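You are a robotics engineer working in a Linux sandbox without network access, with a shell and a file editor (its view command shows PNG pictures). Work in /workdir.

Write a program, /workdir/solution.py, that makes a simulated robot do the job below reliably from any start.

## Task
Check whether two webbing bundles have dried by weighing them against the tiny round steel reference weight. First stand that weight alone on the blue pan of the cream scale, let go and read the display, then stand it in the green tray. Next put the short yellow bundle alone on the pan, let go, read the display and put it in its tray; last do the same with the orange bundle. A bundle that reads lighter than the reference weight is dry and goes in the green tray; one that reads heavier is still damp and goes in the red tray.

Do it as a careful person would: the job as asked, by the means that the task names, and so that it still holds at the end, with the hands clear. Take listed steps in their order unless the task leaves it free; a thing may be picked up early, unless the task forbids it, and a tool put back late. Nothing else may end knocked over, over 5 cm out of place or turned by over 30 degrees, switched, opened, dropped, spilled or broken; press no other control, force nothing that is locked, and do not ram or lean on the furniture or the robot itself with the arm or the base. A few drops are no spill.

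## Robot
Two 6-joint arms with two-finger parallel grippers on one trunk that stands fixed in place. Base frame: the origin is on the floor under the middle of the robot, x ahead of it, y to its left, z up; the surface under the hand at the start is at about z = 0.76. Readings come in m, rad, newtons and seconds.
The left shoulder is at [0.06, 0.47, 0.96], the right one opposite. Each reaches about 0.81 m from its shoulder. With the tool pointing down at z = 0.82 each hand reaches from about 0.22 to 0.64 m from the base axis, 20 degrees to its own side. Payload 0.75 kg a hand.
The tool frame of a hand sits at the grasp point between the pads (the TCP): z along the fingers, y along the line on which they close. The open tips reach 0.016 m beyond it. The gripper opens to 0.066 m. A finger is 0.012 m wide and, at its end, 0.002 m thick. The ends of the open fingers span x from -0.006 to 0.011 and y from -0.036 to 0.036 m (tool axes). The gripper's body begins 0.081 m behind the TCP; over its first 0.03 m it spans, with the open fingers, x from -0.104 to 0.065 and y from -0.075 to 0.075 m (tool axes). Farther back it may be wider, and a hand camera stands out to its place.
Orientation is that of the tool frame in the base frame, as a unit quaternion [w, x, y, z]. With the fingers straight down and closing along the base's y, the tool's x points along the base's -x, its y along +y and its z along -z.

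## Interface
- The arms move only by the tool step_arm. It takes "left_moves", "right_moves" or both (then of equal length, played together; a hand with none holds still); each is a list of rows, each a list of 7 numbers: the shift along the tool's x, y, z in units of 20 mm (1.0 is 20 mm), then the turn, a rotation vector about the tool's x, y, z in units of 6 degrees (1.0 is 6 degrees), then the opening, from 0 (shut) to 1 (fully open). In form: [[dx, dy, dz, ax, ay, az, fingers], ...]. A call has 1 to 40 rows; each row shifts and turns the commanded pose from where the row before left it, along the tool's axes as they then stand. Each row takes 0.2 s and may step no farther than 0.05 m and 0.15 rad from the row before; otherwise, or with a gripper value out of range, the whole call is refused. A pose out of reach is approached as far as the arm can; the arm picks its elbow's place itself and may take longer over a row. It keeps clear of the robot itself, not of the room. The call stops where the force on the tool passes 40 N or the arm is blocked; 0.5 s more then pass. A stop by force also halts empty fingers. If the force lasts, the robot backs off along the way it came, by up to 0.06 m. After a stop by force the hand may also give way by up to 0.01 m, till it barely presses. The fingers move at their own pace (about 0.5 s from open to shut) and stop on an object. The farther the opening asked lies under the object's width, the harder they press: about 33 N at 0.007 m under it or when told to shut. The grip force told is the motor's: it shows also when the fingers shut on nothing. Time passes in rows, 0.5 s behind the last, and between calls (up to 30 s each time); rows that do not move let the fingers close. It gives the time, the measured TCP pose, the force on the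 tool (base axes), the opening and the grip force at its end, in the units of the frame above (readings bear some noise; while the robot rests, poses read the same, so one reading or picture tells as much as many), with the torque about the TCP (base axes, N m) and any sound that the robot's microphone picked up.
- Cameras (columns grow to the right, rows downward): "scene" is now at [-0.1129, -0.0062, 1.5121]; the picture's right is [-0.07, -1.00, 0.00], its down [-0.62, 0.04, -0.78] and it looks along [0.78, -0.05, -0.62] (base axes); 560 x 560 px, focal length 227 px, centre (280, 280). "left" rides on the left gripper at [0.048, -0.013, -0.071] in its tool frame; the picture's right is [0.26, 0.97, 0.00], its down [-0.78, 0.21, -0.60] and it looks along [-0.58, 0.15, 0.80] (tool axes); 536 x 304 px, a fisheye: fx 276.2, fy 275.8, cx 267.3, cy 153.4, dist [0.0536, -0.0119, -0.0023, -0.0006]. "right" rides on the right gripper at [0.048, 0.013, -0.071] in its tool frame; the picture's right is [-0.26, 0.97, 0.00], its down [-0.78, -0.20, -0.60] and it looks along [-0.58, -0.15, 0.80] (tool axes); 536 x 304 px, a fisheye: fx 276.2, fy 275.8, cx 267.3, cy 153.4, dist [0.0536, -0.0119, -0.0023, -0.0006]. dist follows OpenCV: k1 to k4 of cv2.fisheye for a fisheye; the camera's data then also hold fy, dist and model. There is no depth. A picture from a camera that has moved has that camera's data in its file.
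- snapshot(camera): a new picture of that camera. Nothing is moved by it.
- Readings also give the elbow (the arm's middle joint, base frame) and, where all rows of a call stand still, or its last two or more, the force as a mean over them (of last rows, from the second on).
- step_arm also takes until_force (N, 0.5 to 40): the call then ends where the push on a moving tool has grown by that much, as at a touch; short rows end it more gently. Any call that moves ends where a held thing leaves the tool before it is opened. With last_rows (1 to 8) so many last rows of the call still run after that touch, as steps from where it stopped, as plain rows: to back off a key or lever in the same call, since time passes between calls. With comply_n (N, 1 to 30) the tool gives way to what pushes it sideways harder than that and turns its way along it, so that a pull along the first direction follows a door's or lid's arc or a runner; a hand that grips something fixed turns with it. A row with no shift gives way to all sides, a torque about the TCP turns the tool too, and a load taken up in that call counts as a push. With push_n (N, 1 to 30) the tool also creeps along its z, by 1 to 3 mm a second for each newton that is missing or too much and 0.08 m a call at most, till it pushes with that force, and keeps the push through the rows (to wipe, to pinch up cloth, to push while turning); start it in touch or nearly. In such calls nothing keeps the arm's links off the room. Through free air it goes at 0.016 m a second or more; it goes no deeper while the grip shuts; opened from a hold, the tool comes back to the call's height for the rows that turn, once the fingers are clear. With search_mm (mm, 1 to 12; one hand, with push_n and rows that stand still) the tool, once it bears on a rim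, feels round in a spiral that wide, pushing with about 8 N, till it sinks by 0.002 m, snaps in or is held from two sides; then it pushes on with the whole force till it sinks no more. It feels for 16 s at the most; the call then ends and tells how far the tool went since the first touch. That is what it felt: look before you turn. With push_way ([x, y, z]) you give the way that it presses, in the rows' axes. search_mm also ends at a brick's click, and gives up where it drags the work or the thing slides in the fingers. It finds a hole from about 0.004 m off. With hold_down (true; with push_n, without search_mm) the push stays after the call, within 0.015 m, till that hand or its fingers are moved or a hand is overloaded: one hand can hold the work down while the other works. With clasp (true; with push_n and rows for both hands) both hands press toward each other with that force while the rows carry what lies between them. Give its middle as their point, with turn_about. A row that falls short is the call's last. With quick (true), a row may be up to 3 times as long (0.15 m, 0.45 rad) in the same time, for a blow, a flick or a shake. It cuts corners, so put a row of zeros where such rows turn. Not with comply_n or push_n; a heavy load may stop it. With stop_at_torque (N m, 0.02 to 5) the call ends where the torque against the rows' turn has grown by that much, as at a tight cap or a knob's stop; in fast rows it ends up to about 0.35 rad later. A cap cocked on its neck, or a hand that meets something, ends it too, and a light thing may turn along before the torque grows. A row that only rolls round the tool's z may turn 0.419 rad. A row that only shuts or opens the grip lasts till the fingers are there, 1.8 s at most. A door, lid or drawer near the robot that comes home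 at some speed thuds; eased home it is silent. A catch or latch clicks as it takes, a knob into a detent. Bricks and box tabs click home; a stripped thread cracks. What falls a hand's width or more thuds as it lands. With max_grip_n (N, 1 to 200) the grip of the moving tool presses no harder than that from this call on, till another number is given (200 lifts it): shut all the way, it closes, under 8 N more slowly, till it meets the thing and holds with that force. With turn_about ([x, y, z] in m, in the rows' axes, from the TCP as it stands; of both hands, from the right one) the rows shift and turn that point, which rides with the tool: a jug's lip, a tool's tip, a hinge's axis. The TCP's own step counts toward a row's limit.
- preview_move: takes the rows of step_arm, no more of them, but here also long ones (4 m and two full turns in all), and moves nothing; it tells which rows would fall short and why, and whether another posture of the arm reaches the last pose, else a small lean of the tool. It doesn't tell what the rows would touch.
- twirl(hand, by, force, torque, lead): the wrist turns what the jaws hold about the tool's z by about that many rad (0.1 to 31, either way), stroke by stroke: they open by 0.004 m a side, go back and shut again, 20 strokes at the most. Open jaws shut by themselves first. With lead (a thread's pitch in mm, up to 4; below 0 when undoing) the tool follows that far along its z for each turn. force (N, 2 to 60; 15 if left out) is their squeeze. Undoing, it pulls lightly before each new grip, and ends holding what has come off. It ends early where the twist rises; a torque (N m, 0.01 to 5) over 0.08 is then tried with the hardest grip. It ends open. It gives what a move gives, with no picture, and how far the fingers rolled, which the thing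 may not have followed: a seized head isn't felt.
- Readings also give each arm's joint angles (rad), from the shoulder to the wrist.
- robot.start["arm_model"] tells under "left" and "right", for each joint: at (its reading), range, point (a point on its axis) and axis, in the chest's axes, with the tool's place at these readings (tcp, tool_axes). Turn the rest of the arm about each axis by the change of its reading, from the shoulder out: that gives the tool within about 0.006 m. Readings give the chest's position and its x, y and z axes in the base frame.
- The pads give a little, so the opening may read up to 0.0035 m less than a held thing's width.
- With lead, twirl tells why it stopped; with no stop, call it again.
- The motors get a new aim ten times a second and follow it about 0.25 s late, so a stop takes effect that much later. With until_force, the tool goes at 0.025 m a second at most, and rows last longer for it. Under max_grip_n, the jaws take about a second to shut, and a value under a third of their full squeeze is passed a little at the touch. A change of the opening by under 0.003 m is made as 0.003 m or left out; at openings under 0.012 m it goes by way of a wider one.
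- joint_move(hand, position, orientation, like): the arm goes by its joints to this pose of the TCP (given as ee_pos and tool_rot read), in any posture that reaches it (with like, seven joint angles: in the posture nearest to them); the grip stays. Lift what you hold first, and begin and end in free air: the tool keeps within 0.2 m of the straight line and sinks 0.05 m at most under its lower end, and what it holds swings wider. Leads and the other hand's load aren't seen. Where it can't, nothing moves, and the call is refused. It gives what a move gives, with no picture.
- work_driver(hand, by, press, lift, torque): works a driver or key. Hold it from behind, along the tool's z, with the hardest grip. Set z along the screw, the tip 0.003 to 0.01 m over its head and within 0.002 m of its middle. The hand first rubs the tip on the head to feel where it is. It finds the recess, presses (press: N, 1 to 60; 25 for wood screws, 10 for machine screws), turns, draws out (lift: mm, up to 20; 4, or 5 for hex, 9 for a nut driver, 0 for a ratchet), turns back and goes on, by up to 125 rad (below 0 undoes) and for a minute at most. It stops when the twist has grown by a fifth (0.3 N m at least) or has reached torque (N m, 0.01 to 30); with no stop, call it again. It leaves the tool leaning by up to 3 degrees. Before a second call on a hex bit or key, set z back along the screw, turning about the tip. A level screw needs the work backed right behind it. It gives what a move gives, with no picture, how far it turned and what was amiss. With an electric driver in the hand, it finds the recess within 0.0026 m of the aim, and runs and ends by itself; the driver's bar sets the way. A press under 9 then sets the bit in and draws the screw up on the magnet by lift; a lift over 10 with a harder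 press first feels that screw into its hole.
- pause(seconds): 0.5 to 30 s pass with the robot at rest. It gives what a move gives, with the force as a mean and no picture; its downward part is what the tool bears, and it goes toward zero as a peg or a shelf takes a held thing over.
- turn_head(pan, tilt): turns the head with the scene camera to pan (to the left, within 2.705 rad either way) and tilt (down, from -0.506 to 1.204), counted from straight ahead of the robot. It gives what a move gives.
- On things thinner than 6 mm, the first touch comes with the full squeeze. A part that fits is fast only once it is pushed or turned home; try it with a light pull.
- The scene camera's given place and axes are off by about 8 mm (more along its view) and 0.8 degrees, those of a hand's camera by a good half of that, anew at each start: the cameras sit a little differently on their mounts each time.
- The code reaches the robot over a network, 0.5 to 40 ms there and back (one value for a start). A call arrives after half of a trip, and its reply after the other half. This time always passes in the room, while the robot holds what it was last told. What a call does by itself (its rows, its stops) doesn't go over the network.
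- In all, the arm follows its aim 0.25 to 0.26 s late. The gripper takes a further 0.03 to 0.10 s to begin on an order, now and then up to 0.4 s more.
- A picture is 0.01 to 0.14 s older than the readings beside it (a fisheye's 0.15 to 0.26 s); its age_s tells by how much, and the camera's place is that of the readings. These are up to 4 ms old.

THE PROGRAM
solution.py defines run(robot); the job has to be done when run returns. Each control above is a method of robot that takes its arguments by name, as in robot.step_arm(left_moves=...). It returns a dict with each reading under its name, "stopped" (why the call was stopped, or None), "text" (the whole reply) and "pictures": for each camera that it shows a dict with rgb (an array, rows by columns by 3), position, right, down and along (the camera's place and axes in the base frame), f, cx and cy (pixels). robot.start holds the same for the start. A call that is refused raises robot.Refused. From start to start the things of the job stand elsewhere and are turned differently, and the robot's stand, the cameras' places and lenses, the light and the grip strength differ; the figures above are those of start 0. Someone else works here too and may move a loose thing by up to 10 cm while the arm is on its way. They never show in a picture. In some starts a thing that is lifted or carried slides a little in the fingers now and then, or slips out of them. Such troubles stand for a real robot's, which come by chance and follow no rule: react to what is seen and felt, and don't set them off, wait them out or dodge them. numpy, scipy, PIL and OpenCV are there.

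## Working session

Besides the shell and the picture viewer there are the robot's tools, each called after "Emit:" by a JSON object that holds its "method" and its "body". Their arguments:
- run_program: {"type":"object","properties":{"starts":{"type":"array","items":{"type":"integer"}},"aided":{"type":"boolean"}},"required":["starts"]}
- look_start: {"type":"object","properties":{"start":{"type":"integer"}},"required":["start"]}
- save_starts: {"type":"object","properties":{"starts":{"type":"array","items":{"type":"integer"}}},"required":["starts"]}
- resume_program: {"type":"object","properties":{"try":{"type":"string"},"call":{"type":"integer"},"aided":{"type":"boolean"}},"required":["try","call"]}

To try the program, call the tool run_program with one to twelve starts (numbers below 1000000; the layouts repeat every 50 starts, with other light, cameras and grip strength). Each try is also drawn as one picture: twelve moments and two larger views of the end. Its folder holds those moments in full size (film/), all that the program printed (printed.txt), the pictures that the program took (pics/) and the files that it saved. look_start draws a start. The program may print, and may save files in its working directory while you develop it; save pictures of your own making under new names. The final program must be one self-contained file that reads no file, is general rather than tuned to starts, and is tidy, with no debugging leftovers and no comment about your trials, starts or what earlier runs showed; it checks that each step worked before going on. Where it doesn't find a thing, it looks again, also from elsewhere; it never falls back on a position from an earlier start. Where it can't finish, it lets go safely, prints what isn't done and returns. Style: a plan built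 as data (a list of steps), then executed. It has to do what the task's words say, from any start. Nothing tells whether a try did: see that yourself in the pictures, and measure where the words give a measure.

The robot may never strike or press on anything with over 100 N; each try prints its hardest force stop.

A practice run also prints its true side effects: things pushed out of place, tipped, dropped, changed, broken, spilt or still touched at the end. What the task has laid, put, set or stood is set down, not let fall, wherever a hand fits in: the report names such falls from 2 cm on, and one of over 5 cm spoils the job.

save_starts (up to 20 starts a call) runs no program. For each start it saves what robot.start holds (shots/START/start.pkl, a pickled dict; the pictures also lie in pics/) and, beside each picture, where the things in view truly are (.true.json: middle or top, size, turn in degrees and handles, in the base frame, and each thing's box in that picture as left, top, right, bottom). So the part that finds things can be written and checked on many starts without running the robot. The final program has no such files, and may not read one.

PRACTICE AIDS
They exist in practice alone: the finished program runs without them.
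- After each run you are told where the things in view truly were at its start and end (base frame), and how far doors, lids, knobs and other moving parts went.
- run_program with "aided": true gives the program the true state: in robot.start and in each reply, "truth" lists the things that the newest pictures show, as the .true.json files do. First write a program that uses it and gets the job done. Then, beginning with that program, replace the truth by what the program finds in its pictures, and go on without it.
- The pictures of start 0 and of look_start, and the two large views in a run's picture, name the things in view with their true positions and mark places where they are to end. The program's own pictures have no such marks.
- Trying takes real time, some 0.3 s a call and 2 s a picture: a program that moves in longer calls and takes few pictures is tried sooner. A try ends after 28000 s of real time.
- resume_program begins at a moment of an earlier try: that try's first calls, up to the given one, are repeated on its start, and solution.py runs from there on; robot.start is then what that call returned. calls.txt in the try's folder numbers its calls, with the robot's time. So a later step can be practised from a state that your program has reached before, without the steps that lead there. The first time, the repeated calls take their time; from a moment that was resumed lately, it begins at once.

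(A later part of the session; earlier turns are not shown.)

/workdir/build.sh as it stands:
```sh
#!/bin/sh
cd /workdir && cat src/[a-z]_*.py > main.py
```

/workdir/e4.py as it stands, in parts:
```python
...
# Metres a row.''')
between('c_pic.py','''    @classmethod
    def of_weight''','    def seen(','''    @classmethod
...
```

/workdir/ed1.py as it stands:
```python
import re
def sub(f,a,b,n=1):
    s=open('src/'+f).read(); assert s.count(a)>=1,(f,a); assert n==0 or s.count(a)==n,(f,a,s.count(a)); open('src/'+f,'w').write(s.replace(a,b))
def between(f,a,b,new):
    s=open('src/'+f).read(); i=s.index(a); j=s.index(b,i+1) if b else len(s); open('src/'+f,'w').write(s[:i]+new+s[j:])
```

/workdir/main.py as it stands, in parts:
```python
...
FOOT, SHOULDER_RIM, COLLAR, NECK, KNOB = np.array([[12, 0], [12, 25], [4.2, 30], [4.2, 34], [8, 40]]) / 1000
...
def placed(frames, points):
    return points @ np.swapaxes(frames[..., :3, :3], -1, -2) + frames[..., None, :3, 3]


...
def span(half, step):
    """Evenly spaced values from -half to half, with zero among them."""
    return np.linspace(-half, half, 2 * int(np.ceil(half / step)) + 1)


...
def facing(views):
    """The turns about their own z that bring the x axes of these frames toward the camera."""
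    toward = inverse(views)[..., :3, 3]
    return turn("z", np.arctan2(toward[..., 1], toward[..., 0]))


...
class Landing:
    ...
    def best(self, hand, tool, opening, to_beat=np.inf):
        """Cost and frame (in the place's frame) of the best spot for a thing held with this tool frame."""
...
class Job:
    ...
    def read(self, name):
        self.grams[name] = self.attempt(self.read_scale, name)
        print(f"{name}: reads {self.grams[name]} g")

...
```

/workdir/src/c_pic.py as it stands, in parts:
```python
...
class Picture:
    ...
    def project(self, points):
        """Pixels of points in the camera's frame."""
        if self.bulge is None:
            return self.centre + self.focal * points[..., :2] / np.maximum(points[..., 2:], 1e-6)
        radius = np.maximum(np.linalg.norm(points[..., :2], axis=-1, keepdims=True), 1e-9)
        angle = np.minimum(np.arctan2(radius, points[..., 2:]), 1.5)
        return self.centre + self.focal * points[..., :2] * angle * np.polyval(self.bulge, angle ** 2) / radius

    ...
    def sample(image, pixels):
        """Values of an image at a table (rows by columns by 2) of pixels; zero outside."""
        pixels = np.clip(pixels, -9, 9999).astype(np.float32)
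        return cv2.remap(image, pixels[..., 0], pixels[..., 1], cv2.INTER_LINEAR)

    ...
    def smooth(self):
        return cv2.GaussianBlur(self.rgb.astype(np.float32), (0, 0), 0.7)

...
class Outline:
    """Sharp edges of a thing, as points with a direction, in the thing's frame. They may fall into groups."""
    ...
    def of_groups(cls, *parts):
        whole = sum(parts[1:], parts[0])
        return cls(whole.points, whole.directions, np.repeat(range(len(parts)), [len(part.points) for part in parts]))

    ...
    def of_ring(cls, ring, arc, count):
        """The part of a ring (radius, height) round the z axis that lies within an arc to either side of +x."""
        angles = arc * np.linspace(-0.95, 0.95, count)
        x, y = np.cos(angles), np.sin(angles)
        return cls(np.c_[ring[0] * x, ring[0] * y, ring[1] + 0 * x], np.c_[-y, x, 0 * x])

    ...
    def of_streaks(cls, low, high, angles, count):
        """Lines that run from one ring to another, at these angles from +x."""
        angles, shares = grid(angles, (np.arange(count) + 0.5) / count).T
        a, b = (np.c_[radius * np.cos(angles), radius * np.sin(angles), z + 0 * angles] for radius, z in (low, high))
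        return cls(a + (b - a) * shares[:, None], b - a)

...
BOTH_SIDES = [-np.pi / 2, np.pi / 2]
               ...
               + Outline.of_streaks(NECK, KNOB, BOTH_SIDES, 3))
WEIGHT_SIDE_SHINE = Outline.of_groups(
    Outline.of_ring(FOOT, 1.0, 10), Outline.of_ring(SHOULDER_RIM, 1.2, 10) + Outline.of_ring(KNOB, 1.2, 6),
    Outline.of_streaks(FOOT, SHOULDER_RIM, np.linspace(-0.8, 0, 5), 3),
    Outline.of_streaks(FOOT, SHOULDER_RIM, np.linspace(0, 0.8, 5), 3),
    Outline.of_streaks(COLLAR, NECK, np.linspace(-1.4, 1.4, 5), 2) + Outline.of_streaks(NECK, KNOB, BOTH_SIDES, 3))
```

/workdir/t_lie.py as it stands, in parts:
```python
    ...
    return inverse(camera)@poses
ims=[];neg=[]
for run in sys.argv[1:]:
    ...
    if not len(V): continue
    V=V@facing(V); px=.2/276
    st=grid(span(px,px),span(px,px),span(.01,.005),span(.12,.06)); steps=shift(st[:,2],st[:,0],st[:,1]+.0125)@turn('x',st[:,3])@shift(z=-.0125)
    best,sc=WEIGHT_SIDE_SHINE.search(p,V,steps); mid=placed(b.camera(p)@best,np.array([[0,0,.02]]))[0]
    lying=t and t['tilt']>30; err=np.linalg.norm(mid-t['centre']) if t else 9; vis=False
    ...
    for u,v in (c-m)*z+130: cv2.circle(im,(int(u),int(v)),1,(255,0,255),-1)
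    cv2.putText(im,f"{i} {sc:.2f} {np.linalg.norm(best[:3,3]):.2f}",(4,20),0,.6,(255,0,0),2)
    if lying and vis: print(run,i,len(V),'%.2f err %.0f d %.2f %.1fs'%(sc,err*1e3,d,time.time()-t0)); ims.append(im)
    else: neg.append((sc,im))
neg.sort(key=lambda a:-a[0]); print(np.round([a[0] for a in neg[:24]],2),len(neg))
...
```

View /workdir/v/m.png

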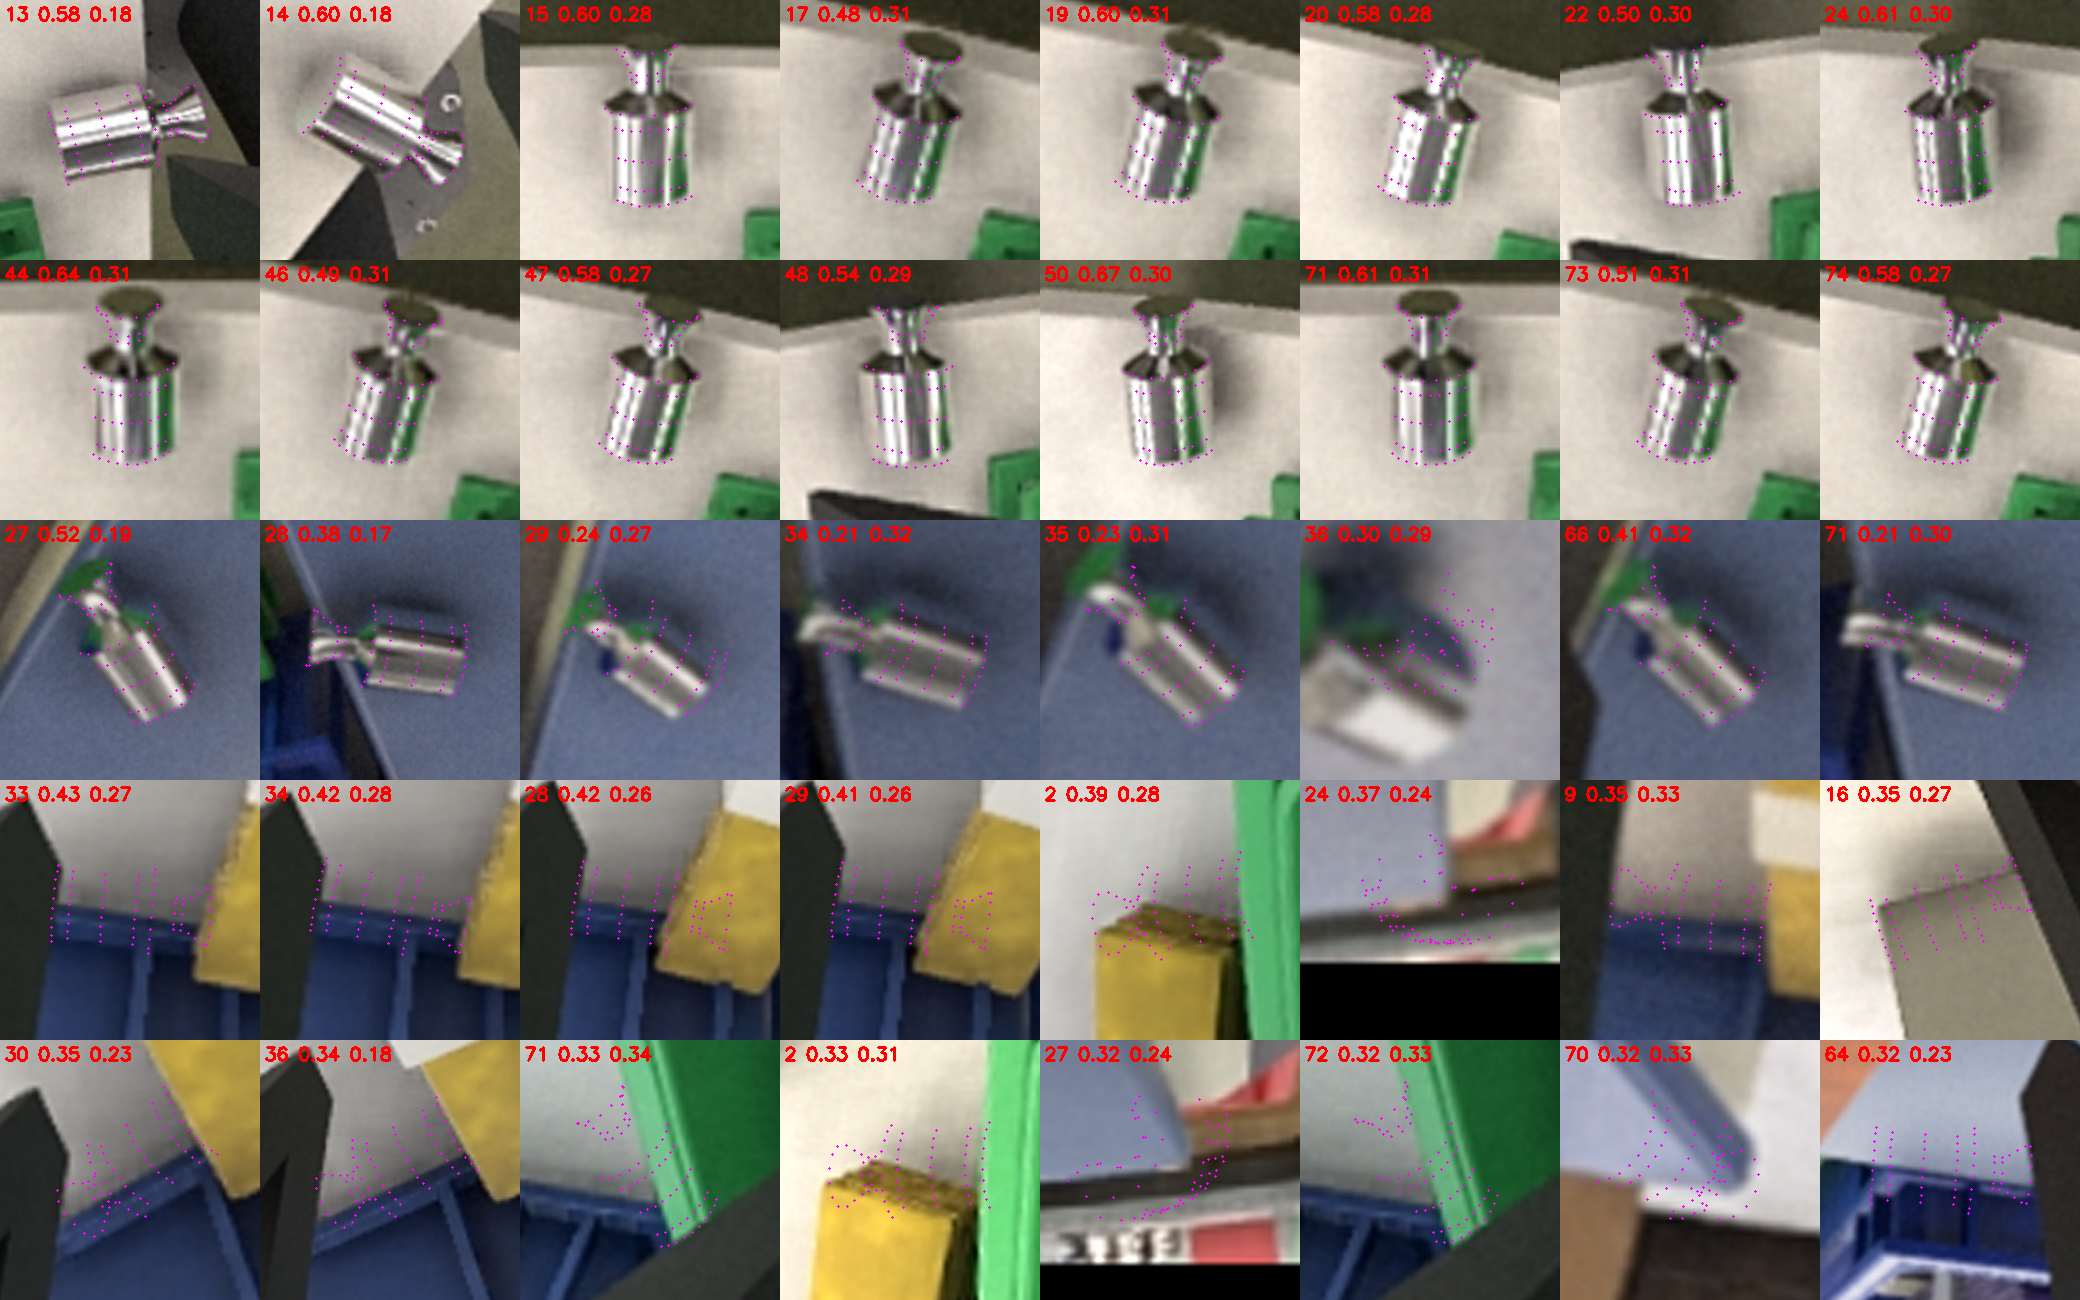

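```bash
cd /workdir && python - <<'E'
from ed1 import *
between('c_pic.py','WEIGHT_SIDE_SHINE =',None,'''WEIGHT_SIDE_SHINE = Outline.of_groups(
    Outline.of_ring(FOOT, 1.0, 10), Outline.of_ring(SHOULDER_RIM, 1.2, 10) + Outline.of_ring(KNOB, 1.2, 6),
    Outline.of_streaks(FOOT, SHOULDER_RIM, np.linspace(-0.9, 0.9, 10), 3),
    Outline.of_streaks(COLLAR, NECK, np.linspace(-1.4, 1.4, 5), 2) + Outline.of_streaks(NECK, KNOB, BOTH_SIDES, 3))
WEIGHT_FLANK = Outline.of_streaks(FOOT + [0, 0.002], SHOULDER_RIM - [0, 0.002], np.linspace(-1.1, 1.1, 23), 6).points
''')
s=open('t_lie.py').read()
s=s.replace("ims=[];neg=[]","""def ripple(picture,views):
    grey=picture.sample(picture.smooth,picture.project(placed(views,WEIGHT_FLANK))).min(-1).reshape(len(views),-1,6)
    across=np.diff(grey,axis=1); steady=np.maximum(np.abs(across.mean(2))-across.std(2),0)*np.sign(across.mean(2))
    return np.minimum(np.maximum(steady,0).sum(1),np.maximum(-steady,0).sum(1))/np.percentile(picture.smooth.min(2),90)
ims=[];neg=[]""")
s=s.replace("V=V@facing(V); px=.2/276","V=V@facing(V); px=.2/276; rp=ripple(p,V); V=V[rp>0.08]\n    if not len(V): continue")
s=s.replace("span(.01,.005),span(.12,.06)","span(.024,.008),span(.12,.06)")
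s=s.replace("mid=placed","r=ripple(p,best[None])[0]; mid=placed")
s=s.replace("{sc:.2f} {np","{sc:.2f} r{r:.2f} {np").replace("'%.2f err %.0f d %.2f %.1fs'%(sc,","'%.2f r%.2f err %.0f d %.2f %.1fs'%(sc,r,").replace("neg.append((sc,im))","neg.append((sc*min(1,r/.25),im))")
open('t_lie.py','w').write(s)
E
./build.sh; python t_lie.py 009_start14 009_start27 009_start4 009_start46 009_start9 008_start0
```

```text
009_start14 13 1066 0.50 r0.76 err 8 d 0.18 0.4s
009_start14 14 1398 0.51 r0.81 err 3 d 0.20 0.3s
009_start14 15 524 0.56 r0.55 err 3 d 0.27 0.3s
009_start14 17 724 0.45 r0.79 err 2 d 0.30 0.3s
009_start14 19 294 0.56 r0.70 err 2 d 0.29 0.3s
009_start14 20 252 0.54 r0.72 err 3 d 0.27 0.3s
009_start14 22 326 0.46 r0.22 err 2 d 0.28 0.3s
009_start14 24 570 0.58 r0.92 err 0 d 0.29 0.3s
009_start14 44 820 0.63 r0.84 err 3 d 0.30 0.2s
009_start14 46 288 0.45 r0.74 err 4 d 0.30 0.3s
009_start14 47 220 0.54 r0.82 err 4 d 0.26 0.3s
009_start14 48 332 0.50 r0.80 err 1 d 0.29 0.3s
009_start14 50 446 0.64 r0.84 err 3 d 0.29 0.3s
009_start14 71 612 0.58 r0.88 err 6 d 0.30 0.3s
009_start14 73 282 0.48 r0.70 err 6 d 0.30 0.3s
009_start14 74 286 0.54 r0.86 err 6 d 0.27 0.3s
009_start27 27 1042 0.47 r1.16 err 0 d 0.18 0.2s
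009_start27 28 832 0.35 r0.49 err 7 d 0.18 0.2s
009_start27 29 274 0.38 r0.82 err 14 d 0.26 0.2s
009_start27 34 314 0.16 r0.58 err 13 d 0.31 0.2s
009_start27 35 274 0.18 r0.65 err 14 d 0.29 0.2s
009_start27 36 442 0.23 r0.21 err 9 d 0.29 0.2s
009_start27 66 170 0.35 r0.66 err 3 d 0.31 0.2s
009_start27 71 292 0.17 r0.63 err 39 d 0.30 0.2s
009_start27 73 260 0.36 r0.21 err 22 d 0.30 0.2s
[0.36 0.28 0.27 0.24 0.23 0.23 0.21 0.21 0.2  0.2  0.18 0.17 0.17 0.17 0.17 0.16 0.16 0.16 0.16 0.15 0.15 0.15 0.14 0.14] 313
```

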